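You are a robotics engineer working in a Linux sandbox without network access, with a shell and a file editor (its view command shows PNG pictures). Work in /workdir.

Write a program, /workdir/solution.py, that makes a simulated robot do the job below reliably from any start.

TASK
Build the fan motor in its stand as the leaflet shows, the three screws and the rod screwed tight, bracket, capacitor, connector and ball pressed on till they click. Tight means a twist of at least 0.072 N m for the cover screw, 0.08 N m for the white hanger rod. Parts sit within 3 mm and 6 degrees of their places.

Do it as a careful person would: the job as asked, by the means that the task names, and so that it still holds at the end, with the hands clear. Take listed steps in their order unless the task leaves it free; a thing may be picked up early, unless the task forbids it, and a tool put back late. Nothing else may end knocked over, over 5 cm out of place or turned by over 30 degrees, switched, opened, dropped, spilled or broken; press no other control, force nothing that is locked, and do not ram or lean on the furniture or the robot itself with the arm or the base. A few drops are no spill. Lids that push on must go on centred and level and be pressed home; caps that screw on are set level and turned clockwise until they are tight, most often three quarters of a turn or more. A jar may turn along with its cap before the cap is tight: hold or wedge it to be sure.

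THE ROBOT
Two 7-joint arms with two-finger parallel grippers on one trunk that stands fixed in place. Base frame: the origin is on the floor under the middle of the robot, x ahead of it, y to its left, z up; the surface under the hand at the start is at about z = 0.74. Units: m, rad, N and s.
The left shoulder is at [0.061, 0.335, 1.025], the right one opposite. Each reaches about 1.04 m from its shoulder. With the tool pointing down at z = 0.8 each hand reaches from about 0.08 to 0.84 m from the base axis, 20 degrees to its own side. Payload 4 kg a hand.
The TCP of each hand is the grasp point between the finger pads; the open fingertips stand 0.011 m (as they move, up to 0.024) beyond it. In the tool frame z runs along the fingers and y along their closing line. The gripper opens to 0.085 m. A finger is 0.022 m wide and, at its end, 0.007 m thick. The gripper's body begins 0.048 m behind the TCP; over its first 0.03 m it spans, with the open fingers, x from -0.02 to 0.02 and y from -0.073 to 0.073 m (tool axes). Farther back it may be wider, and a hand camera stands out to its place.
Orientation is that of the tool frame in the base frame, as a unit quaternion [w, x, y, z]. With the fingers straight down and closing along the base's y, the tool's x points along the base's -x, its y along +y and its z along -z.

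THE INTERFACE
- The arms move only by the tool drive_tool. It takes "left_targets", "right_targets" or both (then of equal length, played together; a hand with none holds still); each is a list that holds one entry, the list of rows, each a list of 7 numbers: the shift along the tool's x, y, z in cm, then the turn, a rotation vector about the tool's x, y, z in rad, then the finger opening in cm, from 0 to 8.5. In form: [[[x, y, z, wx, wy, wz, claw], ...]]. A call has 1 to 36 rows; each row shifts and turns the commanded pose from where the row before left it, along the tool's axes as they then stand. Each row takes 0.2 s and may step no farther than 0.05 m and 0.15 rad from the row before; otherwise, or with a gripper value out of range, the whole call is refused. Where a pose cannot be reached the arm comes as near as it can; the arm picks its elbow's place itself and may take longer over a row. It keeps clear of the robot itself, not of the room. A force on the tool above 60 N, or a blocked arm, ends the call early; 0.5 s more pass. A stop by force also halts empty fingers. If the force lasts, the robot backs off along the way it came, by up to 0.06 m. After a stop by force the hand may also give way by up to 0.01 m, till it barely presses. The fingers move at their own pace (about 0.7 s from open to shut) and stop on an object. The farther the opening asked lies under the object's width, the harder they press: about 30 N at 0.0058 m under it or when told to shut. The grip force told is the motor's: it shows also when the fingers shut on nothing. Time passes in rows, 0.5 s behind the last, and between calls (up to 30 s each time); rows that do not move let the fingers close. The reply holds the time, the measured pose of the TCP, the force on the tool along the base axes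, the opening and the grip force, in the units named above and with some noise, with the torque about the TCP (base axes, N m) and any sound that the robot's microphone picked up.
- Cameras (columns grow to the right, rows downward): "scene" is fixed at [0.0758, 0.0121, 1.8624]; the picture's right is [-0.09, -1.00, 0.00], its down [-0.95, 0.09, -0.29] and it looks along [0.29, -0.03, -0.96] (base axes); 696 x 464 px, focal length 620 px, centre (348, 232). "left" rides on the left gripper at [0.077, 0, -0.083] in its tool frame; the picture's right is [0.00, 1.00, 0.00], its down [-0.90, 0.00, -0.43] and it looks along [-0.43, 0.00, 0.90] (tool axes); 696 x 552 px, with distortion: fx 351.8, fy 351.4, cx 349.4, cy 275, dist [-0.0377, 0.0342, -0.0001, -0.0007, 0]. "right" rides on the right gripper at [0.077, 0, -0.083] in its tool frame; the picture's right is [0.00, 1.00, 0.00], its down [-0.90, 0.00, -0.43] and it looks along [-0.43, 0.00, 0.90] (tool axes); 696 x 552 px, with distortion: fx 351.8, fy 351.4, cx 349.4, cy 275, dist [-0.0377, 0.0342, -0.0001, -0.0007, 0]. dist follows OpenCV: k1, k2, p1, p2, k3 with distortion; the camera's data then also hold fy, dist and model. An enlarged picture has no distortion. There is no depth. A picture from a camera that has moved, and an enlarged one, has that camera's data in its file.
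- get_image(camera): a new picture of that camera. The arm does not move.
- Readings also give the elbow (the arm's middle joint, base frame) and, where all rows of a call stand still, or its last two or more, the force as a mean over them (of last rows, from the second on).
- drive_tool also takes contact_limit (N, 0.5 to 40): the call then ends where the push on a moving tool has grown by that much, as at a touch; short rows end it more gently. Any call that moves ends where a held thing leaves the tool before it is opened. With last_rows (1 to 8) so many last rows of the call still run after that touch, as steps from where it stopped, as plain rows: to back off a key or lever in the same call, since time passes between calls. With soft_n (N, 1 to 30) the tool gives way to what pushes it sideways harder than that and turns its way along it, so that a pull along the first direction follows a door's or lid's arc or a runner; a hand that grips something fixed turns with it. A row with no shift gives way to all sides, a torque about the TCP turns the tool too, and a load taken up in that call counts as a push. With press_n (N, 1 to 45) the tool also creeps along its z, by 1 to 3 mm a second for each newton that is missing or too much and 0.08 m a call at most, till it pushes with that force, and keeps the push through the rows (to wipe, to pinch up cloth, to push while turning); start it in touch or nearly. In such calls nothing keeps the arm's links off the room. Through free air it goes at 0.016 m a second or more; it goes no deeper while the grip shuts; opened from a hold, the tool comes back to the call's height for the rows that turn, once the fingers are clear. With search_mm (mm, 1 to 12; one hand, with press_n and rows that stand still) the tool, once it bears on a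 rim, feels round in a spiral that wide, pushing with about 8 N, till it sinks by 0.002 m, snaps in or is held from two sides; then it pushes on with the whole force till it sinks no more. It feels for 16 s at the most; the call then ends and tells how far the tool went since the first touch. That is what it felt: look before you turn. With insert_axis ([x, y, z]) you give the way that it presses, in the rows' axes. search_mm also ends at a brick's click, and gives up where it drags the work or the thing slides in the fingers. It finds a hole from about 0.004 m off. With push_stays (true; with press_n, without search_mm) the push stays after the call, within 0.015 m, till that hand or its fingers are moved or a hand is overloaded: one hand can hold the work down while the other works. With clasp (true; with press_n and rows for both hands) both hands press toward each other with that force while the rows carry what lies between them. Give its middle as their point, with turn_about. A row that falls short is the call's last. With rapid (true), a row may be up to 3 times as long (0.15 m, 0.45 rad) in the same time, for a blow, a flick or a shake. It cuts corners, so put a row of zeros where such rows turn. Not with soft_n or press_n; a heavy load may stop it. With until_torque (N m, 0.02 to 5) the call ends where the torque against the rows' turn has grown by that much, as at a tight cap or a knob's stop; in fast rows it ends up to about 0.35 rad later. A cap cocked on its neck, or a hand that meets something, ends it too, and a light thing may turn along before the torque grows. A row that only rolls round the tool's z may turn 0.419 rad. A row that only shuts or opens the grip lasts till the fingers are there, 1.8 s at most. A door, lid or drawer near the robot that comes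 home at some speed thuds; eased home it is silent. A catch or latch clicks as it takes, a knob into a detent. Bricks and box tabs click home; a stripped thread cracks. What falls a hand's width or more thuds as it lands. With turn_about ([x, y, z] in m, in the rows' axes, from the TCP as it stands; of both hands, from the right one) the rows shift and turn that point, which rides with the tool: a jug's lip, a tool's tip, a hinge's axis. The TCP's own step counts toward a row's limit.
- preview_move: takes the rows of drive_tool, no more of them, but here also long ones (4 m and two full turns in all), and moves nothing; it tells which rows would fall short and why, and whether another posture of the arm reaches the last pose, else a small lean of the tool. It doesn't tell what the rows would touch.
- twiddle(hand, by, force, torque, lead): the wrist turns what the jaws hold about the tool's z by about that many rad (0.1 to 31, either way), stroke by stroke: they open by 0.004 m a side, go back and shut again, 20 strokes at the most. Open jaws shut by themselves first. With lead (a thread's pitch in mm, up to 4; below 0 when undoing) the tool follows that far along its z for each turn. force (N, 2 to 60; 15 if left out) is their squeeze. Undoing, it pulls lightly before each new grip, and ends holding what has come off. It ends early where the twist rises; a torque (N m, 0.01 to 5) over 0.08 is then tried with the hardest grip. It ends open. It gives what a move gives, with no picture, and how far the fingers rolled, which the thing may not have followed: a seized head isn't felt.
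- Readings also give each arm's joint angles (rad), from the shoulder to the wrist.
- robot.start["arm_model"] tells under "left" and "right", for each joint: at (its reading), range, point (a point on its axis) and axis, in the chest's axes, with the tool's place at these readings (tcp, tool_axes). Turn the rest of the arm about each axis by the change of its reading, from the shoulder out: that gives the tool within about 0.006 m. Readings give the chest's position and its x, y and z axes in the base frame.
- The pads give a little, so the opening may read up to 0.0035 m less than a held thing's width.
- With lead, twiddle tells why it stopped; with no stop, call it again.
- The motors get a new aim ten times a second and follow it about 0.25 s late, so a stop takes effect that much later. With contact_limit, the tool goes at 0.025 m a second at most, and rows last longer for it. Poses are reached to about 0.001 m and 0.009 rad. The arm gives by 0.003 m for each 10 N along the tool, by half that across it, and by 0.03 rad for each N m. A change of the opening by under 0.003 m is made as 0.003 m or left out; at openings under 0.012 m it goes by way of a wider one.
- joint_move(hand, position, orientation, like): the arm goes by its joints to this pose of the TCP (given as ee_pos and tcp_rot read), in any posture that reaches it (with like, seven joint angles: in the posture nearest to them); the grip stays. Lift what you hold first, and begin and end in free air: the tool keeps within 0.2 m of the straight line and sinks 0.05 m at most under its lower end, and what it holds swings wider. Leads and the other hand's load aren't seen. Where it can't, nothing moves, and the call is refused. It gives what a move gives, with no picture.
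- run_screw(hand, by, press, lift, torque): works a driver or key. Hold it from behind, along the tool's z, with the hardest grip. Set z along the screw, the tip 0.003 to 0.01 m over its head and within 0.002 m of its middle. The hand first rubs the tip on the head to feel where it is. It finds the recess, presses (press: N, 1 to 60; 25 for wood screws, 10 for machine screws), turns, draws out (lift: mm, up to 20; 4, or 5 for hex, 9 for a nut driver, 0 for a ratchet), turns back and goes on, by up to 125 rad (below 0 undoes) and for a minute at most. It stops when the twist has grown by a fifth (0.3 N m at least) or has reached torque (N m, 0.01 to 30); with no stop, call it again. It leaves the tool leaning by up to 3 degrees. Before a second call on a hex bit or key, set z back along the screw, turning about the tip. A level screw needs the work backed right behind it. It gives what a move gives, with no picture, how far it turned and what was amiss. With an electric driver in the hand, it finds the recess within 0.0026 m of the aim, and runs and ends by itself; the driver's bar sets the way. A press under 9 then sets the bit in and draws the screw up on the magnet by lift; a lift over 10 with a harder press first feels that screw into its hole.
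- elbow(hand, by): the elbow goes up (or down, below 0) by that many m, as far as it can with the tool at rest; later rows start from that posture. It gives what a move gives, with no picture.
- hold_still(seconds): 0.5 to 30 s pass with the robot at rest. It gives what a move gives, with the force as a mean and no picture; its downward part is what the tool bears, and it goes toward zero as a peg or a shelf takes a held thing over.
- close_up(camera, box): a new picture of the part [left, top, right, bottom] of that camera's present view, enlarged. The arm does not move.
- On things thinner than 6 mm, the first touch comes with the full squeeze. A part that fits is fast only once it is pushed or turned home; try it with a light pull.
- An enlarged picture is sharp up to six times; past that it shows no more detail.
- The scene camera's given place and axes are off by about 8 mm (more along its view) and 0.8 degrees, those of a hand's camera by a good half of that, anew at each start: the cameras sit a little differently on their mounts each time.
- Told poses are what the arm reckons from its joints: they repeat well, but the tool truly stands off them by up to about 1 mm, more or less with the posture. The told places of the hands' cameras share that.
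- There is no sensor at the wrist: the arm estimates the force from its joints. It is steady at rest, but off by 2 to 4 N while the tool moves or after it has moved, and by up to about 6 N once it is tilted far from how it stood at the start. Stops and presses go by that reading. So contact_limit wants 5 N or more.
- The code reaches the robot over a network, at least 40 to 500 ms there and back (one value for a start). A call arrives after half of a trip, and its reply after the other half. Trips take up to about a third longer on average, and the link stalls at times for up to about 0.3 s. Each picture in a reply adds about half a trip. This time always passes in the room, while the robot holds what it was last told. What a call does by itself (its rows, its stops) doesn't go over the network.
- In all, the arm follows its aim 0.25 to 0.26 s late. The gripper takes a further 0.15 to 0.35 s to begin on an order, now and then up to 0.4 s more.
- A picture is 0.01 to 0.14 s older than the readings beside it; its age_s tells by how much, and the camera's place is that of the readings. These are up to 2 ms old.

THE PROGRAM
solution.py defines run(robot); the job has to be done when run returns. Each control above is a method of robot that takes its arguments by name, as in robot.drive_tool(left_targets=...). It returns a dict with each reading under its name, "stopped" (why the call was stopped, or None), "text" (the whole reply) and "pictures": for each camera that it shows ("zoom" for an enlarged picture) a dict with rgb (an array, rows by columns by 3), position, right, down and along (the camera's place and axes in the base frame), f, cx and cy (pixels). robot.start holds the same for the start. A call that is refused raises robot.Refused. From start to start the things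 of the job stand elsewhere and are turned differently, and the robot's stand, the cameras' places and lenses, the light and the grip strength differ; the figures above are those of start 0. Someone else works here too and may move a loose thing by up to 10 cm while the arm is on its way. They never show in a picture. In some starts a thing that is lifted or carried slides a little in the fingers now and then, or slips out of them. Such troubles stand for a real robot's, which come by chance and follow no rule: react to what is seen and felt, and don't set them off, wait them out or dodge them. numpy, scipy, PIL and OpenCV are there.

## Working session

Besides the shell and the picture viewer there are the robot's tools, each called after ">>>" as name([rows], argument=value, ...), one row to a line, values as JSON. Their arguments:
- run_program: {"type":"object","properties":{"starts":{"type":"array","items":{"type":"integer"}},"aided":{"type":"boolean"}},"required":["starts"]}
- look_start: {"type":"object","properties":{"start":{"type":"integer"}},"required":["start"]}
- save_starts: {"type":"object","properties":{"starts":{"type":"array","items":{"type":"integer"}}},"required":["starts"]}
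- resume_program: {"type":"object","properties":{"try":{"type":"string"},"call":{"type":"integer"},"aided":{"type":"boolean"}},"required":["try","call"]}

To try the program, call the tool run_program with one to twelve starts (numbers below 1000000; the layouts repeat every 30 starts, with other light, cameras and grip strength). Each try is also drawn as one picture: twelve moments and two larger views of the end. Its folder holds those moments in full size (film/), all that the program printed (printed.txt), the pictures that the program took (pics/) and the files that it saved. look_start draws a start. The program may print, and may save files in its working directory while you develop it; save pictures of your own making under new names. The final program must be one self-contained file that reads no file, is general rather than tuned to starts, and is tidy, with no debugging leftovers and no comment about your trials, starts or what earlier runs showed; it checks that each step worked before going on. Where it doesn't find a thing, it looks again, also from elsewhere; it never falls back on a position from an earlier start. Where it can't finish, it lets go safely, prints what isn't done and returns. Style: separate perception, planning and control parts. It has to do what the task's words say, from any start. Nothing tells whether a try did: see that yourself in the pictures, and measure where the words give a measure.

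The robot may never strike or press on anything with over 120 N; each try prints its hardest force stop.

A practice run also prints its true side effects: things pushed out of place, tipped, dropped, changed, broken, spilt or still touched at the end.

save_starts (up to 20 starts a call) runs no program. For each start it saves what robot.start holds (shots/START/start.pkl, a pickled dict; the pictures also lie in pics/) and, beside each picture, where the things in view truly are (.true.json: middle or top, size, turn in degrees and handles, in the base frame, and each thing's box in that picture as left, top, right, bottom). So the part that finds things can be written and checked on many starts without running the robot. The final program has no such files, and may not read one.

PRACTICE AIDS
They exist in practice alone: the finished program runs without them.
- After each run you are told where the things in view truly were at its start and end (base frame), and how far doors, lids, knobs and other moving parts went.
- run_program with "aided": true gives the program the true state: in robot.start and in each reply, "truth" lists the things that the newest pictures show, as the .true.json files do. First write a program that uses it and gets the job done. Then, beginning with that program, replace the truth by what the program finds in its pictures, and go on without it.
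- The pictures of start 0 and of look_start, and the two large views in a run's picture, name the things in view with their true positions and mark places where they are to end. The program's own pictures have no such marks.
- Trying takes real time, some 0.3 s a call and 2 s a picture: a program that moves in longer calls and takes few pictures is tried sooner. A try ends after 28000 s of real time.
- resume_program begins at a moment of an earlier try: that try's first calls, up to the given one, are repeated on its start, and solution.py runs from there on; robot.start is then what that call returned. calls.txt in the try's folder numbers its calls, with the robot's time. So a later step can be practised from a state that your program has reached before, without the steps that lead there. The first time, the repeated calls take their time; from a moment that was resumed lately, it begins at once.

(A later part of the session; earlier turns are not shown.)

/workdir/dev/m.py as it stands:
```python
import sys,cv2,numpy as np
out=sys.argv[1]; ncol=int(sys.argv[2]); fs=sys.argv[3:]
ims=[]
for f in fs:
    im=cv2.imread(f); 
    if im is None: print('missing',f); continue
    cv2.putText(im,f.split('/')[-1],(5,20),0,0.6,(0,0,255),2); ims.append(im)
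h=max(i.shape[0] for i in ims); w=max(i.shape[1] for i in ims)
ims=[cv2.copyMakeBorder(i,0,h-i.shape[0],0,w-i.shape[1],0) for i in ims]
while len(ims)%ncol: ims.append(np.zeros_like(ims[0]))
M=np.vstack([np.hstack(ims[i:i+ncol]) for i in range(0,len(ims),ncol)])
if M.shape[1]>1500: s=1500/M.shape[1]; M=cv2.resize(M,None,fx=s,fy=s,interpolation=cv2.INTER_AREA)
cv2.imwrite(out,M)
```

```bash
cd /workdir/runs/006_start0; cat printed.txt | head -120; ls pics
```

```text
{'stopped': None, 'text': 'every row is in reach', 'every row is in reach': '', 'pictures': {}}
{'stopped': None, 'text': 'every row is in reach', 'every row is in reach': '', 'pictures': {}}
clock: 3.8
left_ee_pos: [0.45, 0.2004, 0.9999]
left_tcp_rot: [0.0, -0.681, 0.733, 0.0]
left_force: [-0.4, -0.5, -0.1]
left_moment: [-0.06, 0.08, 0.02]
left_opening: 0.0851
left_gripper_force: 0.0
left_joint angles: [0.248, 0.293, -0.093, 1.665, 0.028, 1.185, 1.297]
left_elbow: [0.179, 0.305, 1.4279]
right_ee_pos: [0.4051, -0.3633, 1.0959]
right_tcp_rot: [0.0, 0.002, 1.0, 0.0]
right_force: [-0.1, -0.5, -0.2]
right_moment: [0.19, -0.07, -0.09]
right_opening: 0.0851
right_gripper_force: 0.0
right_joint angles: [1.932, -0.616, 1.304, 1.639, 0.595, 1.667, 2.519]
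right_elbow: [0.1541, -0.5491, 1.3719]
left joints allow a turn about the tool's z of: [1.92, -5.411]
chest position: [0.0001, -0.0001, 1.0248]
chest axes: [[1.0, 0.0, 0.0], [0.0, 1.0, 0.0], [0.0, 0.0, 1.0]]
clock: 7.0
left_ee_pos: [0.4505, 0.2997, 1.0001]
left_tcp_rot: [0.003, 0.997, -0.073, -0.001]
left_force: [0.8, -0.1, 0.9]
left_moment: [-0.13, 0.11, 0.03]
left_opening: 0.0851
left_gripper_force: 0.0
left_joint angles: [0.232, 0.246, 0.204, 1.731, -0.058, 1.173, 0.134]
left_elbow: [0.1621, 0.311, 1.433]
right_ee_pos: [0.4051, -0.3633, 1.0959]
right_tcp_rot: [0.0, 0.002, 1.0, -0.001]
right_force: [-0.1, -0.5, -0.1]
right_moment: [0.2, -0.07, -0.09]
right_opening: 0.0851
right_gripper_force: 0.1
right_joint angles: [1.932, -0.616, 1.304, 1.639, 0.595, 1.667, 2.519]
right_elbow: [0.1541, -0.5491, 1.3719]
left joints allow a turn about the tool's z of: [3.142, -4.363]
chest position: [0.0001, -0.0001, 1.0248]
chest axes: [[1.0, 0.0, 0.0], [0.0, 1.0, 0.0], [0.0, 0.0, 1.0]]
t 1.9596712589263916
[0.47369847 0.37292218 0.88222844] [0.098, 0.644, 0.26, 1.569, -0.08, 1.237, 0.312] [0.3129, 0.3109, 1.3599] 3.1040291786193848
[0.36957551 0.38776455 0.89694018] [-0.555, 0.077, -0.145, 2.517, -0.949, 0.274, 1.443] [0.084, 0.3511, 1.4441] 4.578031539916992
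[0.34700893 0.23171581 0.85052   ] [0.534, 0.323, 0.257, 2.253, -0.143, 0.581, -0.023] [0.1789, 0.2661, 1.4231] 6.001738548278809
[0.34700893 0.29671581 0.85052   ] [0.321, 0.297, 0.265, 2.297, -0.152, 0.562, 0.208] [0.1801, 0.2959, 1.4271] 7.0422258377075195
[0.45 0.4  1.  ] [-0.122, 0.253, 0.075, 1.717, -0.019, 1.168, 1.777] [0.1639, 0.3479, 1.4321] 8.028395175933838
[0.63388991 0.26675152 0.88083977] [0.546, 1.018, 0.243, 1.025, 0.483, 1.45, 1.044] [0.3688, 0.1489, 1.2451] 9.373509407043457
[0.6 0.4 1. ] [-0.148, 0.597, -0.035, 1.182, 0.023, 1.358, 1.691] [0.2931, 0.37, 1.3732] 10.095050573348999
[0.63400797 0.41500806 0.93511922] [-0.353, 0.799, -0.11, 1.065, -0.216, 1.367, 1.897] [0.341, 0.439, 1.319] 11.135393857955933
[0.45 0.4  1.05] [-0.239, 0.223, -0.077, 1.593, 0.019, 1.326, 1.735] [0.149, 0.357, 1.4351] 11.867210626602173
6 0.0605 0.0 36.3
4 0.0403 0.0 39.8
2 0.0203 0.1 42.9
1 0.0104 0.0 46.1
0 0.0 21.7 49.2
t 18.899739503860474
000_left.json
000_left.png
000_right.json
000_right.png
000_scene.json
000_scene.png
007_zoom.json
007_zoom.png
010_zoom.json
010_zoom.png
012_zoom.json
012_zoom.png
015_zoom.json
015_zoom.png
019_zoom.json
019_zoom.png
023_zoom.json
023_zoom.png
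025_left.json
025_left.png
028_left.json
028_left.png
030_left.json
030_left.png
033_left.json
033_left.png
035_left.json
035_left.png
038_left.json
038_left.png
039_zoom.json
039_zoom.png
```

```bash
cd /workdir/runs/006_start0; python3 ../../dev/m.py ../../pics/a.png 2 ring.png ring_top.png bearing.png spacer.png stator_side.png stator_top.png; python3 ../../dev/m.py ../../pics/b.png 3 pics/0{25,28,30,33,35,38}_left.png
```

```text
(no output)
```

View /workdir/pics/a.png

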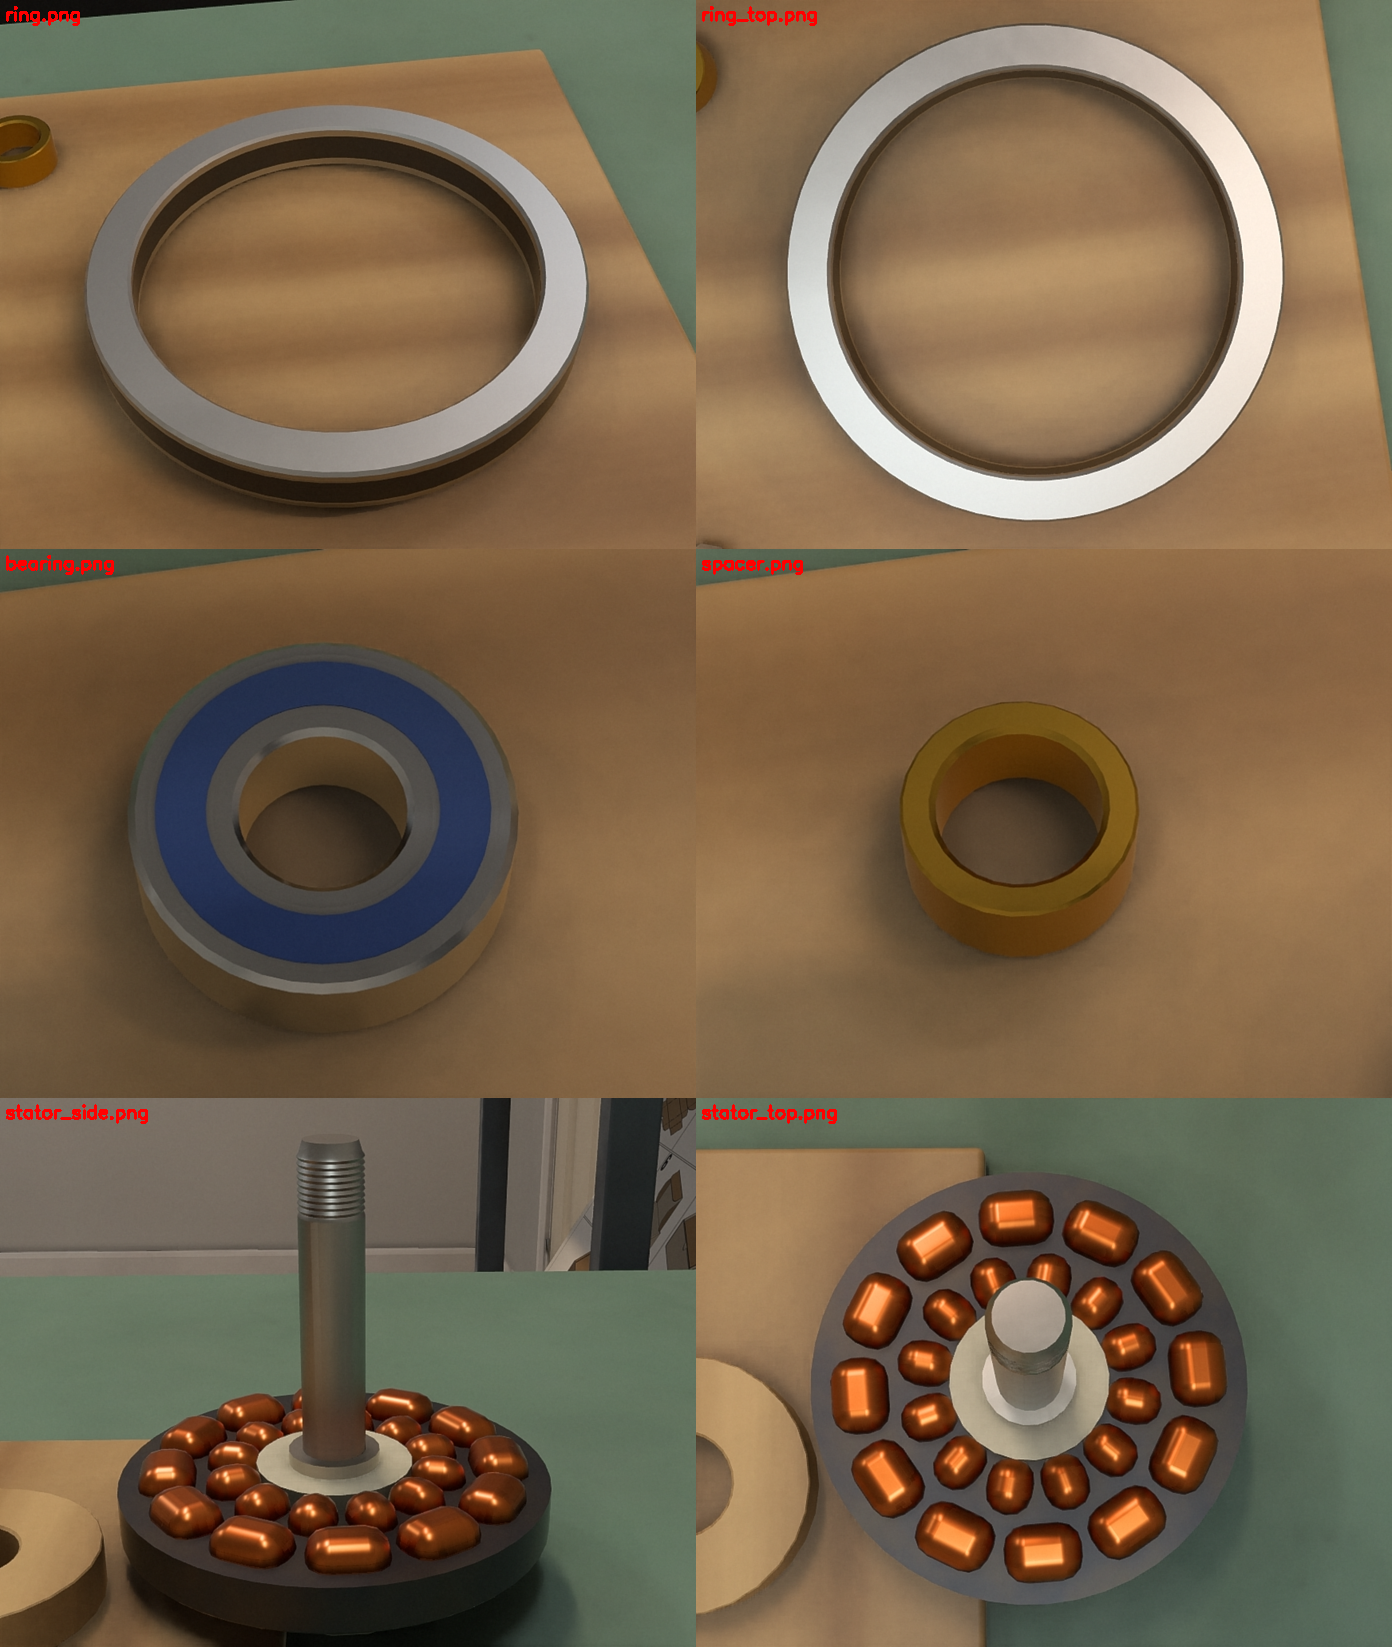

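View /workdir/pics/b.png

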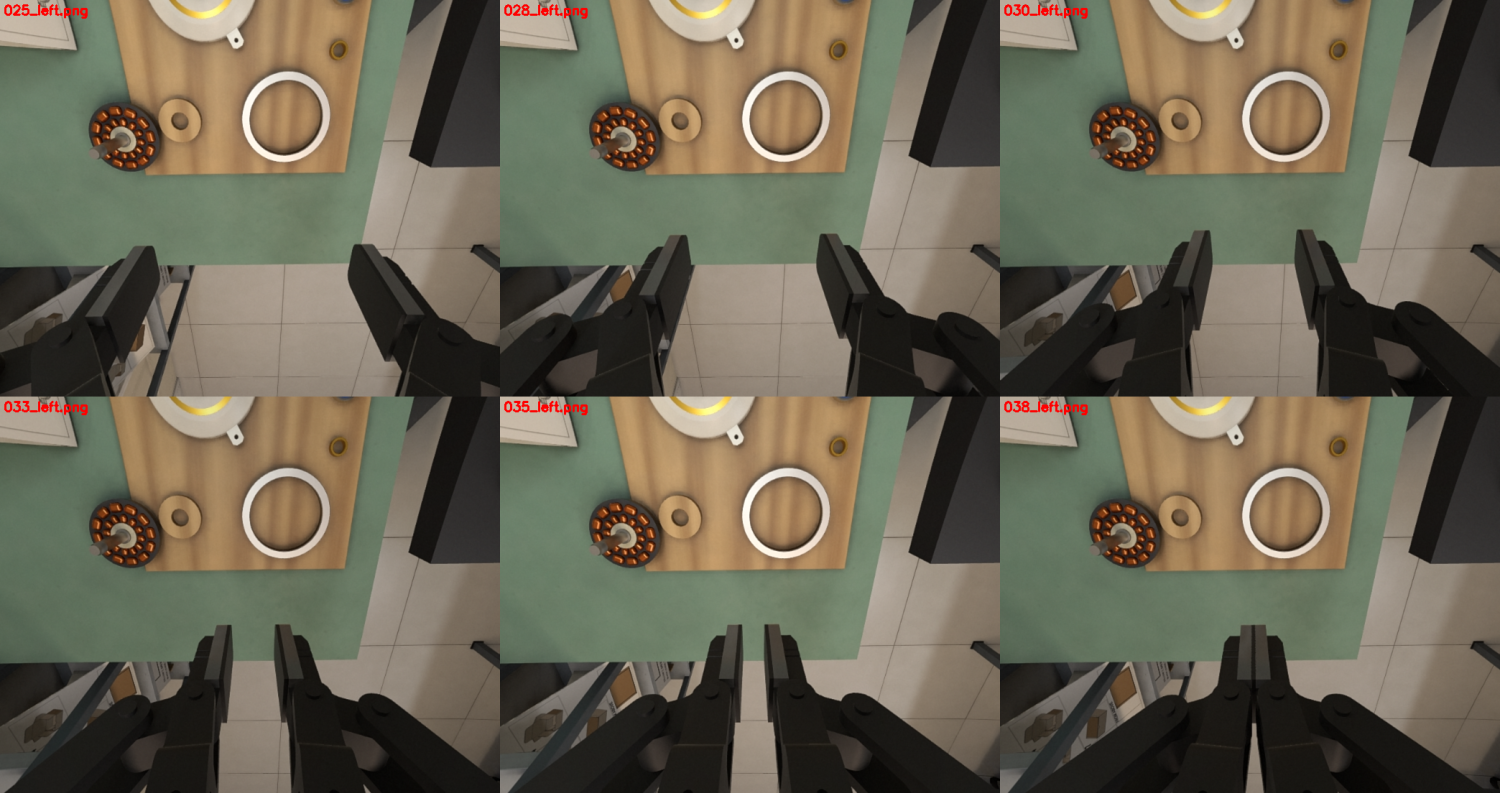

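```bash
cd /workdir; mkdir -p src; cat > src/a_math.py <<'E'
import itertools
from collections import namedtuple

import cv2
import numpy as np
from scipy import ndimage
from scipy.spatial.transform import Rotation

MM = 0.001
DEG = np.pi / 180
X, Y, Z = np.eye(3)


# ======================================================================================
# Geometry
# ======================================================================================

def unit(v):
    return v / np.maximum(np.linalg.norm(v, axis=-1, keepdims=True), 1e-12)


def turn(vector):
    """Rotation matrix of a rotation vector."""
    return cv2.Rodrigues(np.asarray(vector, float))[0]


def turn_vector(matrix):
    return Rotation.from_matrix(matrix).as_rotvec()


def wrap(angle, period=2 * np.pi):
    return (angle + period / 2) % period - period / 2


def heading(angle):
    return np.array([np.cos(angle), np.sin(angle), 0.0])


def bearing_of(v):
    return np.arctan2(v[1], v[0])


def angle_between(a, b):
    return np.arccos(np.clip(unit(a) @ unit(b), -1, 1))


def swing(a, b):
    """The smallest rotation that takes direction a to direction b."""
    axis = np.cross(a, b)
    if np.linalg.norm(axis) < 1e-9:
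        axis = np.cross(a, X if abs(a[0]) < 0.9 else Y)
    return turn(unit(axis) * angle_between(a, b))


class Pose:
    """A rigid transform."""

    def __init__(self, p=(0, 0, 0), R=None):
        self.p = np.array(p, float)
        self.R = np.eye(3) if R is None else np.array(R, float)

    def __matmul__(self, other):
        if isinstance(other, Pose):
            return Pose(self.p + self.R @ other.p, self.R @ other.R)
        return np.asarray(other) @ self.R.T + self.p

    def inv(self):
        return Pose(-self.R.T @ self.p, self.R.T)

    def shifted(self, step):
        return Pose(self.p + step, self.R)

    def turned(self, R, about):
        return Pose(about + R @ (self.p - about), R @ self.R)

    @property
    def axis(self):
        return self.R[:, 2]

    @property
    def tilt(self):
        return angle_between(self.axis, Z)

    @property
    def yaw(self):
        return bearing_of((swing(self.axis, Z) @ self.R)[:, 0])


def upright(p, yaw=0.0):
    return Pose(p, turn(Z * yaw))


def pointing_down(p, bearing):
    """Tool pose with the fingers straight down and the camera on the side of the bearing."""
    return Pose(p, turn(Z * bearing) @ np.diag([1.0, -1.0, -1.0]))
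E
cat > dev/arm1.py <<'E'
import pickle, time
CAMERA_ON_TOOL = Pose([0.077, 0, -0.083], np.array([[0, 1, 0], [-0.9026, 0, -0.4305], [-0.4305, 0, 0.9026]]).T)
class Arm:
    def __init__(self, robot, hand):
        self.robot, self.hand = robot, hand
        self.side = 1 if hand == 'left' else -1
        self.shoulder = np.array([0.061, 0.335 * self.side, 1.025])
        self.read(robot.start)
        self.claw = self.opening
    def read(self, reply):
        h = self.hand
        w, x, y, z = reply[h + '_tcp_rot']
        self.pose = Pose(reply[h + '_ee_pos'], Rotation.from_quat([x, y, z, w]).as_matrix())
        self.joints = np.array(reply[h + '_joint angles'])
        self.force = np.array(reply[h + '_force'])
        self.moment = np.array(reply[h + '_moment'])
        self.opening = reply[h + '_opening']
        self.squeeze = reply[h + '_gripper_force']
        self.reply = reply
        return reply
    def split(self, pose):
        lean = swing(-Z, pose.axis)
        return turn_vector(lean), bearing_of((lean.T @ pose.R)[:, 0])
    def path(self, goal, step=0.04, turn_step=0.13):
        lean0, b0 = self.split(self.pose); lean1, b1 = self.split(goal)
        az0, az1 = bearing_of(self.pose.p - self.shoulder), bearing_of(goal.p - self.shoulder)
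        roll = az0 - self.side * self.joints[6]
        b0 = roll + wrap(b0 - roll)
        b1 = az1 + wrap(b1 - az1)
        if abs(wrap(b1-b0))<0.3: b1=b0+wrap(b1-b0)
        pure = np.linalg.norm(lean1-lean0)<0.02 and False
        n = int(max(1, np.ceil(np.linalg.norm(goal.p - self.pose.p) / step), np.ceil((abs(b1 - b0) + np.linalg.norm(lean1 - lean0)) / turn_step)))
        return [Pose(self.pose.p + t * (goal.p - self.pose.p), turn(lean0 + t * (lean1 - lean0)) @ pointing_down(Z, b0 + t * (b1 - b0)).R) for t in np.arange(1, n + 1) / n]
    def drive(self, poses, claw=None, rest=0, **options):
        if claw is not None: self.claw = claw
        rows, last = [], self.pose
        for pose in poses:
            d = last.inv() @ pose
            rows.append([*(d.p * 100), *turn_vector(d.R), self.claw * 100]); last = pose
        rows += [[0] * 6 + [self.claw * 100]] * rest
        for k in range(0, len(rows), 36):
            r = self.read(self.robot.drive_tool(**{self.hand + '_targets': [[[float(min(v,8.5)) for v in row] for row in rows[k:k + 36]]]}, **options))
            if r['stopped']: break
        return r
    def move(self, goal, step=0.04, tol=None, **kw):
        r = self.drive(self.path(goal, step), **kw)
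        e = self.pose.p - goal.p
        if (r['stopped'] or np.linalg.norm(e) > 0.002) and 'contact_limit' not in kw: print('MOVE', self.hand, goal.p, e, r['stopped'])
        for k in range(3):
            if tol is None or (np.linalg.norm(self.pose.p - goal.p) < tol and np.linalg.norm(turn_vector(self.pose.R.T@goal.R))<0.005): break
            r = self.drive([goal])
        return r
    def grip(self, w, rest=1):
        return self.drive([], claw=w, rest=rest)
    def zoom(self, point, half, name=None):
        cam = self.pose @ CAMERA_ON_TOOL
        q = cam.inv() @ np.array(point)
        x = q[:2] / q[2]; r2 = x @ x
        u, v = np.array([349.4, 275]) + 351.6 * x * (1 - 0.0377 * r2 + 0.0342 * r2 * r2)
        h = min(max(46, half / q[2] * 352), 275); w = h * 696 / 552
        u = np.clip(u, w, 696 - w); v = np.clip(v, h, 552 - h)
        r = self.robot.close_up(camera=self.hand, box=[float(a) for a in (u - w, v - h, u + w, v + h)])
        z = dict(r['pictures']['zoom']); z['tool'] = (self.pose.p, self.pose.R); z['opening'] = self.opening; z['joints']=self.joints; z['hand']=self.hand
        if name:
            cv2.imwrite(name + '.png', z['rgb'][:, :, ::-1]); pickle.dump(z, open(name + '.pkl', 'wb'))
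        return z
E
cat src/a_math.py dev/arm1.py > solution.py; cat >> solution.py <<'E'
def orbit(A,name,pt,half,h,bears=(-135,-45,45,135),low=None,nadir=True):
    pt=np.array(pt); az=bearing_of(pt-A.shoulder)
    A.move(pointing_down([*A.pose.p[:2],max(0.95,A.pose.p[2])],A.split(A.pose)[1]))
    A.move(pointing_down([*pt[:2],0.95],az+bears[0]*DEG))
    for b in bears:
        A.move(pointing_down(pt+Z*h,az+b*DEG),rest=1); A.zoom(pt,half,f'{name}_{b}')
    if nadir:
        b=az+bears[-1]*DEG
        A.move(pointing_down(pt+Z*h-0.077*heading(b),b),rest=1); A.zoom(pt,half,f'{name}_top')
    if low is not None:
        for b,t,d in low:
            g=pointing_down(pt+Z*d,az+b*DEG)
            A.move(g)
            A.move(g.turned(turn(np.cross(Z,heading(az+b*DEG))*t*DEG),pt),rest=1); A.zoom(pt,half,f'{name}_low{b}')
            A.move(g)
def run(robot):
    L=Arm(robot,'left'); R=Arm(robot,'right')
    orbit(L,'standL',[0.477,0.007,0.775],0.09,0.13,low=[(90,35,0.15),(-150,35,0.15)])
    orbit(L,'standLh',[0.477,0.007,0.775],0.09,0.23)
    orbit(L,'upper',[0.517,0.218,0.765],0.09,0.13,low=[(90,40,0.17),(-90,40,0.17)])
    orbit(L,'upear',[0.477,0.285,0.758],0.025,0.09,bears=(-90,90),low=[(90,40,0.15),(-60,40,0.15)])
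    orbit(L,'ring',[0.403,0.383,0.76],0.075,0.11,low=[(90,35,0.15)])
    orbit(L,'bearing',[0.338,0.233,0.755],0.025,0.07,low=[(90,35,0.13)])
    orbit(L,'spacer',[0.338,0.298,0.755],0.02,0.07,low=[(90,35,0.13)])
    orbit(L,'stator',[0.634,0.405,0.785],0.07,0.14,low=[(90,45,0.17),(-90,45,0.17)])
    orbit(L,'shaft',[0.634,0.405,0.835],0.02,0.07,bears=(-90,90),low=[(90,50,0.1),(-90,50,0.1)])
    L.move(pointing_down([0.45,0.35,0.95],0.0))
    L.move(pointing_down([0.42,0.3,0.85],0.0))
    for g in (85,70,55,40,30,20,14,6,0):
        L.grip(g*MM,rest=3); L.zoom(L.pose@np.array([0,0,0.01]),0.025+g*0.0004,f'fingL_{g}')
    L.grip(0.085)
    L.move(pointing_down([0.42,0.4,1.0],0.0))
    orbit(R,'standR',[0.477,0.007,0.775],0.09,0.13,bears=(135,45,-45,-135),low=[(-90,35,0.15),(150,35,0.15)])
    rb=(135,45,-45,-135)
    orbit(R,'bracket',[0.463,-0.168,0.755],0.045,0.11,rb,low=[(150,35,0.15)])
    orbit(R,'cap',[0.463,-0.248,0.761],0.025,0.11,rb,low=[(-110,35,0.15),(110,35,0.15)])
    orbit(R,'conn',[0.514,-0.264,0.757],0.025,0.14,rb)
    orbit(R,'strip',[0.338,-0.183,0.757],0.055,0.08,rb)
    orbit(R,'screwup',[0.338,-0.183,0.76],0.02,0.06,rb,low=[(-90,40,0.12)])
    orbit(R,'screwly',[0.324,-0.245,0.752],0.02,0.06,rb,low=[(-90,40,0.12)])
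    orbit(R,'collar',[0.339,-0.338,0.757],0.02,0.07,rb,low=[(-90,35,0.13)])
    orbit(R,'driver',[0.396,-0.252,0.76],0.12,0.15,rb)
    orbit(R,'ball',[0.596,-0.419,0.759],0.03,0.08,rb,low=[(-90,50,0.15)])
    orbit(R,'bell',[0.563,-0.178,0.783],0.075,0.15,rb,low=[(90,45,0.2)])
    orbit(R,'rod',[0.578,-0.283,0.807],0.07,0.13,rb,low=[(-90,45,0.2)])
    R.move(pointing_down([0.42,-0.39,0.95],0.0))
    R.move(pointing_down([0.45,-0.39,0.85],0.0))
    for g in (85,70,55,40,30,20,14,6,0):
        R.grip(g*MM,rest=3); R.zoom(R.pose@np.array([0,0,0.01]),0.025+g*0.0004,f'fingR_{g}')
E
```

```text
(no output)
```

>>> run_program(starts=[0])

```text
start 0: the program ran to its end; ended at 771 s after 386 calls; force stops 0; side effects: none; picture: runs/007_start0/film.png
truly, at the start (base frame, m): ball bearing middle [0.338, 0.163, 0.753], turned -90.0 degrees; rotor ring middle [0.403, 0.383, 0.755], turned -90.0 degrees; wound stator middle [0.634, 0.405, 0.792], turned 64.0 degrees; brass spacer middle [0.338, 0.298, 0.753], turned -90.0 degrees; ball bearing middle [0.338, 0.233, 0.753], turned -90.0 degrees; upper motor cover middle [0.517, 0.218, 0.766], turned -90.0 degrees; black collar middle [0.339, -0.338, 0.757], turned 119.0 degrees; white bell cover middle [0.563, -0.178, 0.783], turned -90.0 degrees; cover screw middle [0.401, -0.124, 0.752], turned 44.0 degrees; cover screw middle [0.338, -0.183, 0.758], turned -90.0 degrees; cover screw middle [0.324, -0.245, 0.752], turned 39.0 degrees; clip bracket middle [0.463, -0.168, 0.755], turned -90.0 degrees; black box capacitor middle [0.463, -0.248, 0.761], turned -90.0 degrees; blue connector middle [0.514, -0.264, 0.757], turned -25.0 degrees; white hanger rod middle [0.578, -0.283, 0.807],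 turned -90.0 degrees; black hanger ball middle [0.596, -0.419, 0.759], turned -119.0 degrees
truly, at the end (base frame, m): ball bearing middle [0.338, 0.163, 0.753], turned -90.0 degrees; rotor ring middle [0.403, 0.383, 0.755], turned -90.0 degrees; wound stator middle [0.634, 0.405, 0.792], turned 64.0 degrees; brass spacer middle [0.338, 0.298, 0.753], turned -90.0 degrees; ball bearing middle [0.338, 0.233, 0.753], turned -90.0 degrees; upper motor cover middle [0.517, 0.218, 0.766], turned -90.0 degrees; black collar middle [0.339, -0.338, 0.757], turned 119.0 degrees; white bell cover middle [0.563, -0.178, 0.783], turned -90.0 degrees; cover screw middle [0.401, -0.124, 0.752], turned 44.0 degrees; cover screw middle [0.338, -0.183, 0.758], turned -90.0 degrees; cover screw middle [0.324, -0.245, 0.752], turned 39.0 degrees; clip bracket middle [0.463, -0.168, 0.755], turned -90.0 degrees; black box capacitor middle [0.463, -0.248, 0.761], turned -90.0 degrees; blue connector middle [0.514, -0.264, 0.757], turned -25.0 degrees; white hanger rod middle [0.578, -0.283, 0.807], turned -90.0 degrees; black hanger ball middle [0.596, -0.419, 0.759], turned -119.0 degrees
79  0.0005    ] None
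MOVE right [ 0.37510695 -0.25062254  0.85192533] [-0.01460695  0.02592254  0.01057467] stopped in row 6 (right hand): the arm was blocked (upper arm on something outside); the commanded pose is now the measured one
MOVE right [ 0.34897403 -0.31797966  0.84392533] [-0.01317403  0.03337966  0.01417467] stopped in row 5 (right hand): the arm was blocked (upper arm on something outside); the commanded pose is now the measured one
MOVE right [ 0.339 -0.338  0.95 ] [-0.0056  0.0389  0.0024] stopped in row 17 (right hand): the arm was blocked (upper arm on something outside); the commanded pose is now the measured one
MOVE right [ 0.339 -0.338  0.827] [-0.0041  0.0333  0.109 ] stopped in row 4 (right hand): the arm was blocked (upper arm on something outside); the commanded pose is now the measured one
MOVE right [ 0.339 -0.338  0.827] [0.0042 0.0062 0.0399] stopped in row 4 (right hand): the arm was blocked (upper arm on something outside); the commanded pose is now the measured one
MOVE right [ 0.33819539 -0.4125606   0.86348977] [-0.00039539  0.0218606   0.00931023] stopped in row 5 (right hand): the arm was blocked (upper arm on something outside); the commanded pose is now the measured one
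MOVE right [ 0.596 -0.419  0.95 ] [-0.0007  0.0048  0.0088] None
MOVE right [ 0.596 -0.419  0.839] [0.0013 0.0201 0.1092] stopped in row 2 (right hand): the arm was blocked (upper arm on something outside); the commanded pose is now the measured one
MOVE right [ 0.596 -0.419  0.839] [ 0.0024  0.0145 -0.002 ] None
MOVE right [ 0.596 -0.419  0.839] [ 0.0015  0.0118 -0.0014] stopped in row 3 (right hand): the arm was blocked (upper arm on something outside); the commanded pose is now the measured one
MOVE right [ 0.57817693 -0.53251599  0.85541814] [0.01172307 0.07451599 0.03538186] stopped in row 4 (right hand): the arm was blocked (upper arm on something outside); the commanded pose is now the measured one
MOVE right [ 0.52078693 -0.04302572  0.92442136] [ 0.02821307 -0.08837428  0.03807864] None
MOVE right [ 0.59215279 -0.4237114   0.94842136] [-0.00555279  0.0466114   0.02287864] stopped in row 6 (right hand): the arm was blocked (upper arm on something outside); the commanded pose is now the measured one
MOVE right [ 0.578 -0.283  1.007] [ 0.0005 -0.0004 -0.0025] None
MOVE right [ 0.45 -0.39  0.85] [-0.0199 -0.0031  0.0707] stopped in row 3 (right hand): the arm was blocked (upper arm on something outside); the commanded pose is now the measured one
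```

```bash
cd /workdir/runs/007_start0; cut -c1-200 printed.txt | head -20; python3 - <<'E'
import pickle,glob,os,numpy as np
np.set_printoptions(precision=3,suppress=True)
for f in sorted(glob.glob('*.pkl'),key=os.path.getmtime):
    z=pickle.load(open(f,'rb'))
    if z['hand']=='right' and ('top' in f or 'low' in f): print(f,z['tool'][0],z['joints'])
for s in range(30):
    d=pickle.load(open(f'/workdir/shots/{s}/start.pkl','rb'))
    print(s,d['left_joint angles'],d['left_elbow'],d['right_joint angles'],d['right_elbow'])
E
```

```text
MOVE left [0.634 0.405 0.955] [-0.0002 -0.0014 -0.0016] None
MOVE left [0.45 0.35 0.95] [-1.0e-04  1.5e-03  1.4e-03] None
MOVE right [0.477 0.007 0.95 ] [-0.0074 -0.0436  0.0187] None
MOVE right [0.477 0.007 0.905] [-0.0059 -0.0425  0.0608] None
MOVE right [0.477 0.007 0.905] [-0.0038 -0.0417  0.0586] None
MOVE right [0.477 0.007 0.905] [-0.0038 -0.0404  0.0552] None
MOVE right [0.477 0.007 0.905] [-0.0018 -0.0383  0.0528] None
MOVE right [0.48448158 0.08363567 0.905     ] [-0.00848158 -0.11473567  0.052     ] None
MOVE right [0.477 0.007 0.925] [ 0.0002 -0.0364  0.0298] None
MOVE right [0.477 0.007 0.925] [ 0.014  -0.0168 -0.0067] None
MOVE right [0.477 0.007 0.925] [ 0.0124 -0.0172 -0.006 ] None
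MOVE right [ 0.39212475 -0.00708776  0.89787281] [ 0.04737525 -0.00221224  0.01012719] None
MOVE right [0.477 0.007 0.925] [-0.0333 -0.0151 -0.0143] None
MOVE right [ 0.4437 -0.0081  0.95  ] [ 0.0019 -0.001  -0.032 ] None
MOVE right [ 0.37768805 -0.15685801  0.87787281] [ 0.00271195 -0.00124199  0.00122719] None
MOVE right [ 0.45134063 -0.33324279  0.88387281] [0.00195937 0.01204279 0.00462719] stopped in row 6 (right hand): the arm was blocked (upper arm on something outside); the commanded pose is now the m
MOVE right [ 0.41713859 -0.17520574  0.88387281] [ 0.00616141 -0.01019426  0.00382719] None
MOVE right [ 0.35954015 -0.10907421  0.837     ] [-0.00524015 -0.02002579  0.0006    ] None
MOVE right [ 0.35954015 -0.10907421  0.82      ] [-0.01064015 -0.03792579  0.0005    ] None
MOVE right [ 0.37510695 -0.25062254  0.85192533] [-0.01460695  0.02592254  0.01057467] stopped in row 6 (right hand): the arm was blocked (upper arm on something outside); the commanded pose is now th
standR_top.pkl [ 0.476 -0.031  0.957] [ 3.061 -1.054  1.55   1.459  1.07   1.618  1.035]
standR_low-90.pkl [ 0.531 -0.059  0.898] [ 2.883 -1.1    2.063  1.215  0.311  1.335 -1.489]
standR_low150.pkl [ 0.44  -0.009  0.908] [ 3.058 -1.023  1.573  1.883  1.344  1.36  -0.342]
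bracket_top.pkl [ 0.493 -0.096  0.865] [ 3.061 -0.798  2.229  1.639  0.703  1.065 -3.009]
bracket_low150.pkl [ 0.38  -0.158  0.879] [ 3.061 -0.885  1.63   2.473  1.532  1.478  0.632]
cap_top.pkl [ 0.505 -0.183  0.87 ] [ 3.007 -0.642  2.513  1.71   0.454  0.937 -2.819]
cap_low-110.pkl [ 0.453 -0.321  0.888] [ 2.042 -0.721  2.094  1.983  0.141  0.771 -1.625]
cap_low110.pkl [ 0.423 -0.185  0.888] [ 3.06  -1.073  1.644  2.004  1.283  1.813  0.286]
conn_top.pkl [ 0.56  -0.201  0.896] [ 2.899 -0.756  2.339  1.496  0.571  1.145 -2.873]
strip_top.pkl [ 0.354 -0.129  0.838] [ 3.061 -0.583  2.286  2.121  0.66   0.728 -3.063]
screwup_top.pkl [ 0.349 -0.147  0.821] [ 3.063 -0.586  2.349  2.183  0.7    0.648 -3.067]
screwup_low-90.pkl [ 0.36  -0.225  0.863] [ 2.262 -0.887  1.827  2.114  0.56   0.902 -1.784]
screwly_top.pkl [ 0.358 -0.176  0.812] [ 3.058 -0.559  2.485  2.204  0.616  0.572 -3.058]
screwly_low-90.pkl [ 0.336 -0.285  0.858] [ 2.061 -0.724  1.895  2.251  0.487  0.771 -1.71 ]
collar_top.pkl [ 0.395 -0.284  0.827] [ 2.775 -0.496  2.562  2.189  0.49   0.586 -2.946]
collar_low-90.pkl [ 0.338 -0.391  0.873] [ 1.719 -0.625  2.033  2.196  0.239  0.799 -1.393]
driver_top.pkl [ 0.435 -0.186  0.91 ] [ 2.957 -0.452  2.459  1.878  0.347  0.937 -2.77 ]
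ball_top.pkl [ 0.658 -0.373  0.839] [ 2.8   -0.918  2.655  1.199  0.426  1.124 -2.674]
ball_low-90.pkl [ 0.59  -0.458  0.891] [ 2.274 -0.887  2.276  1.349  0.37   1.168 -1.658]
bell_top.pkl [ 0.599 -0.11   0.932] [ 3.061 -0.92   2.131  1.162  0.749  1.424 -2.878]
bell_low90.pkl [ 0.549 -0.131  0.963] [ 3.061 -1.042  1.677  1.318  1.203  1.827  0.67 ]
rod_top.pkl [ 0.627 -0.224  0.936] [ 2.96  -0.808  2.443  1.168  0.497  1.337 -2.73 ]
rod_low-90.pkl [ 0.587 -0.377  0.971] [ 2.285 -0.955  2.012  1.194  0.333  1.449 -1.559]
0 [0.244, 0.344, -0.387, 1.381, 0.129, 1.443, 2.513] [0.197, 0.3021, 1.422] [1.932, -0.616, 1.304, 1.639, 0.595, 1.667, 2.519] [0.1541, -0.5491, 1.3719]
1 [-0.764, 0.401, -1.229, 1.452, 0.375, 1.548, 2.693] [0.1681, 0.4467, 1.4152] [-0.171, 0.539, -0.805, 1.396, 0.387, 1.368, 2.503] [0.2679, -0.3731, 1.3882]
2 [-0.281, 0.403, -0.744, 1.412, 0.271, 1.431, 2.681] [0.2131, 0.3809, 1.4142] [-0.182, 0.552, -0.829, 1.4, 0.401, 1.367, 2.485] [0.2719, -0.3761, 1.3861]
3 [0.227, 0.358, -0.435, 1.342, 0.148, 1.473, 2.489] [0.2031, 0.3032, 1.42] [-0.403, 0.607, -0.944, 1.424, 0.494, 1.356, 2.585] [0.274, -0.4301, 1.3729]
4 [0.093, 0.387, -0.611, 1.447, 0.222, 1.377, 2.429] [0.2152, 0.322, 1.416] [2.063, -0.672, 1.353, 1.66, 0.656, 1.634, 2.423] [0.1911, -0.5509, 1.358]
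5 [0.0, 0.583, -0.724, 1.248, 0.377, 1.443, 2.457] [0.2879, 0.337, 1.3781] [-0.66, 0.569, -1.326, 1.518, 0.553, 1.484, 2.464] [0.2289, -0.4739, 1.3821]
6 [0.574, 0.419, -0.365, 1.445, 0.15, 1.306, 2.19] [0.205, 0.2431, 1.4102] [0.489, 0.363, 0.969, 1.501, -0.3, 1.435, -2.651] [0.1999, -0.2649, 1.416]
7 [-0.119, 0.414, -0.55, 1.45, 0.218, 1.337, 2.697] [0.224, 0.3562, 1.4112] [-0.227, 0.534, -0.885, 1.365, 0.408, 1.431, 2.498] [0.2632, -0.3848, 1.39]
8 [0.316, 0.41, -0.374, 1.388, 0.15, 1.372, 2.45] [0.219, 0.284, 1.4121] [-0.691, 0.686, -1.199, 1.461, 0.641, 1.426, 2.621] [0.256, -0.5043, 1.354]
9 [-0.155, 0.342, -0.443, 1.585, 0.152, 1.25, 2.827] [0.1958, 0.3569, 1.422] [-0.173, 0.3, -0.803, 1.436, 0.215, 1.496, 2.517] [0.177, -0.3579, 1.4281]
10 [-0.281, 0.417, -1.058, 1.497, 0.365, 1.438, 2.351] [0.2171, 0.3838, 1.412] [-0.232, 0.564, -0.892, 1.431, 0.44, 1.354, 2.464] [0.2731, -0.3879, 1.383]
11 [-0.136, 0.326, -0.81, 1.403, 0.236, 1.511, 2.48] [0.188, 0.3551, 1.4249] [-0.401, 0.511, -1.025, 1.428, 0.435, 1.442, 2.522] [0.2422, -0.4158, 1.3941]
12 [0.126, 0.408, -0.588, 1.464, 0.229, 1.339, 2.412] [0.2228, 0.316, 1.4121] [-0.672, 0.55, -1.353, 1.45, 0.534, 1.56, 2.489] [0.222, -0.471, 1.3868]
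13 [0.024, 0.391, -0.707, 1.426, 0.253, 1.415, 2.409] [0.2171, 0.3329, 1.415] [-0.295, 0.262, -0.864, 1.499, 0.199, 1.47, 2.571] [0.1579, -0.368, 1.432]
14 [-0.005, 0.342, -0.668, 1.45, 0.211, 1.422, 2.477] [0.197, 0.3382, 1.4232] [-0.236, 0.553, -0.897, 1.41, 0.431, 1.381, 2.475] [0.2691, -0.3882, 1.385]
15 [-0.34, 0.504, -0.883, 1.539, 0.4, 1.286, 2.548] [0.2449, 0.4039, 1.3949] [0.232, 0.44, -0.517, 1.407, 0.218, 1.349, 2.388] [0.2328, -0.296, 1.4069]
16 [0.637, 0.525, 1.175, 1.491, -0.483, 1.447, -2.59] [0.239, 0.2091, 1.3861] [0.035, 0.583, -0.681, 1.234, 0.354, 1.442, 2.468] [0.288, -0.3291, 1.3781]
17 [-0.513, 0.309, -0.845, 1.433, 0.23, 1.503, 2.817] [0.164, 0.397, 1.427] [0.131, 0.367, -0.574, 1.332, 0.195, 1.499, 2.452] [0.2072, -0.3169, 1.4191]
18 [-0.115, 0.389, -0.478, 1.536, 0.185, 1.26, 2.752] [0.215, 0.354, 1.4151] [-0.052, 0.3, -0.679, 1.395, 0.187, 1.513, 2.527] [0.1801, -0.343, 1.4278]
19 [-0.56, 0.463, -1.419, 1.489, 0.459, 1.574, 2.304] [0.208, 0.436, 1.4041] [-0.518, 0.518, -1.182, 1.4, 0.478, 1.529, 2.512] [0.232, -0.4391, 1.3931]
20 [0.264, 0.611, -0.459, 1.038, 0.257, 1.541, 2.487] [0.292, 0.2741, 1.371] [0.572, 0.524, 1.019, 1.457, -0.447, 1.407, -2.681] [0.245, -0.2211, 1.3868]
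21 [0.164, 0.614, -0.532, 1.236, 0.304, 1.37, 2.464] [0.298, 0.2969, 1.37] [-0.712, 0.553, -1.389, 1.466, 0.545, 1.564, 2.491] [0.217, -0.4789, 1.386]
22 [0.087, 0.586, -0.581, 1.29, 0.316, 1.356, 2.482] [0.2891, 0.3161, 1.3769] [-0.571, 0.574, -1.236, 1.522, 0.545, 1.431, 2.452] [0.2429, -0.4588, 1.381]
23 [0.293, 0.445, -0.442, 1.403, 0.19, 1.335, 2.4] [0.233, 0.2839, 1.4061] [0.286, 0.56, 0.949, 1.377, -0.45, 1.429, -2.491] [0.2811, -0.273, 1.379]
24 [-0.237, 0.38, -0.63, 1.496, 0.225, 1.337, 2.731] [0.207, 0.373, 1.417] [0.145, 0.393, -0.564, 1.415, 0.209, 1.395, 2.431] [0.2171, -0.3143, 1.4149]
25 [-0.103, 0.478, -0.653, 1.372, 0.288, 1.386, 2.592] [0.248, 0.356, 1.4002] [-0.585, 0.361, -1.279, 1.541, 0.346, 1.496, 2.44] [0.1742, -0.4169, 1.4211]
26 [-0.185, 0.192, -0.637, 1.548, 0.117, 1.438, 2.684] [0.134, 0.3509, 1.439] [0.14, 0.354, -0.552, 1.299, 0.183, 1.538, 2.471] [0.2031, -0.316, 1.4199]
27 [0.11, 0.599, -0.572, 1.276, 0.318, 1.356, 2.471] [0.293, 0.3109, 1.374] [-0.892, 0.546, -1.527, 1.506, 0.548, 1.602, 2.534] [0.185, -0.503, 1.3871]
28 [-0.689, 0.552, -1.255, 1.635, 0.534, 1.353, 2.499] [0.22, 0.475, 1.386] [0.044, 0.379, -0.668, 1.421, 0.234, 1.422, 2.431] [0.2121, -0.33, 1.417]
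29 [0.246, 0.396, -0.445, 1.401, 0.171, 1.382, 2.447] [0.216, 0.297, 1.4137] [-0.545, 0.579, -1.045, 1.429, 0.503, 1.414, 2.635] [0.2492, -0.454, 1.3799]
```

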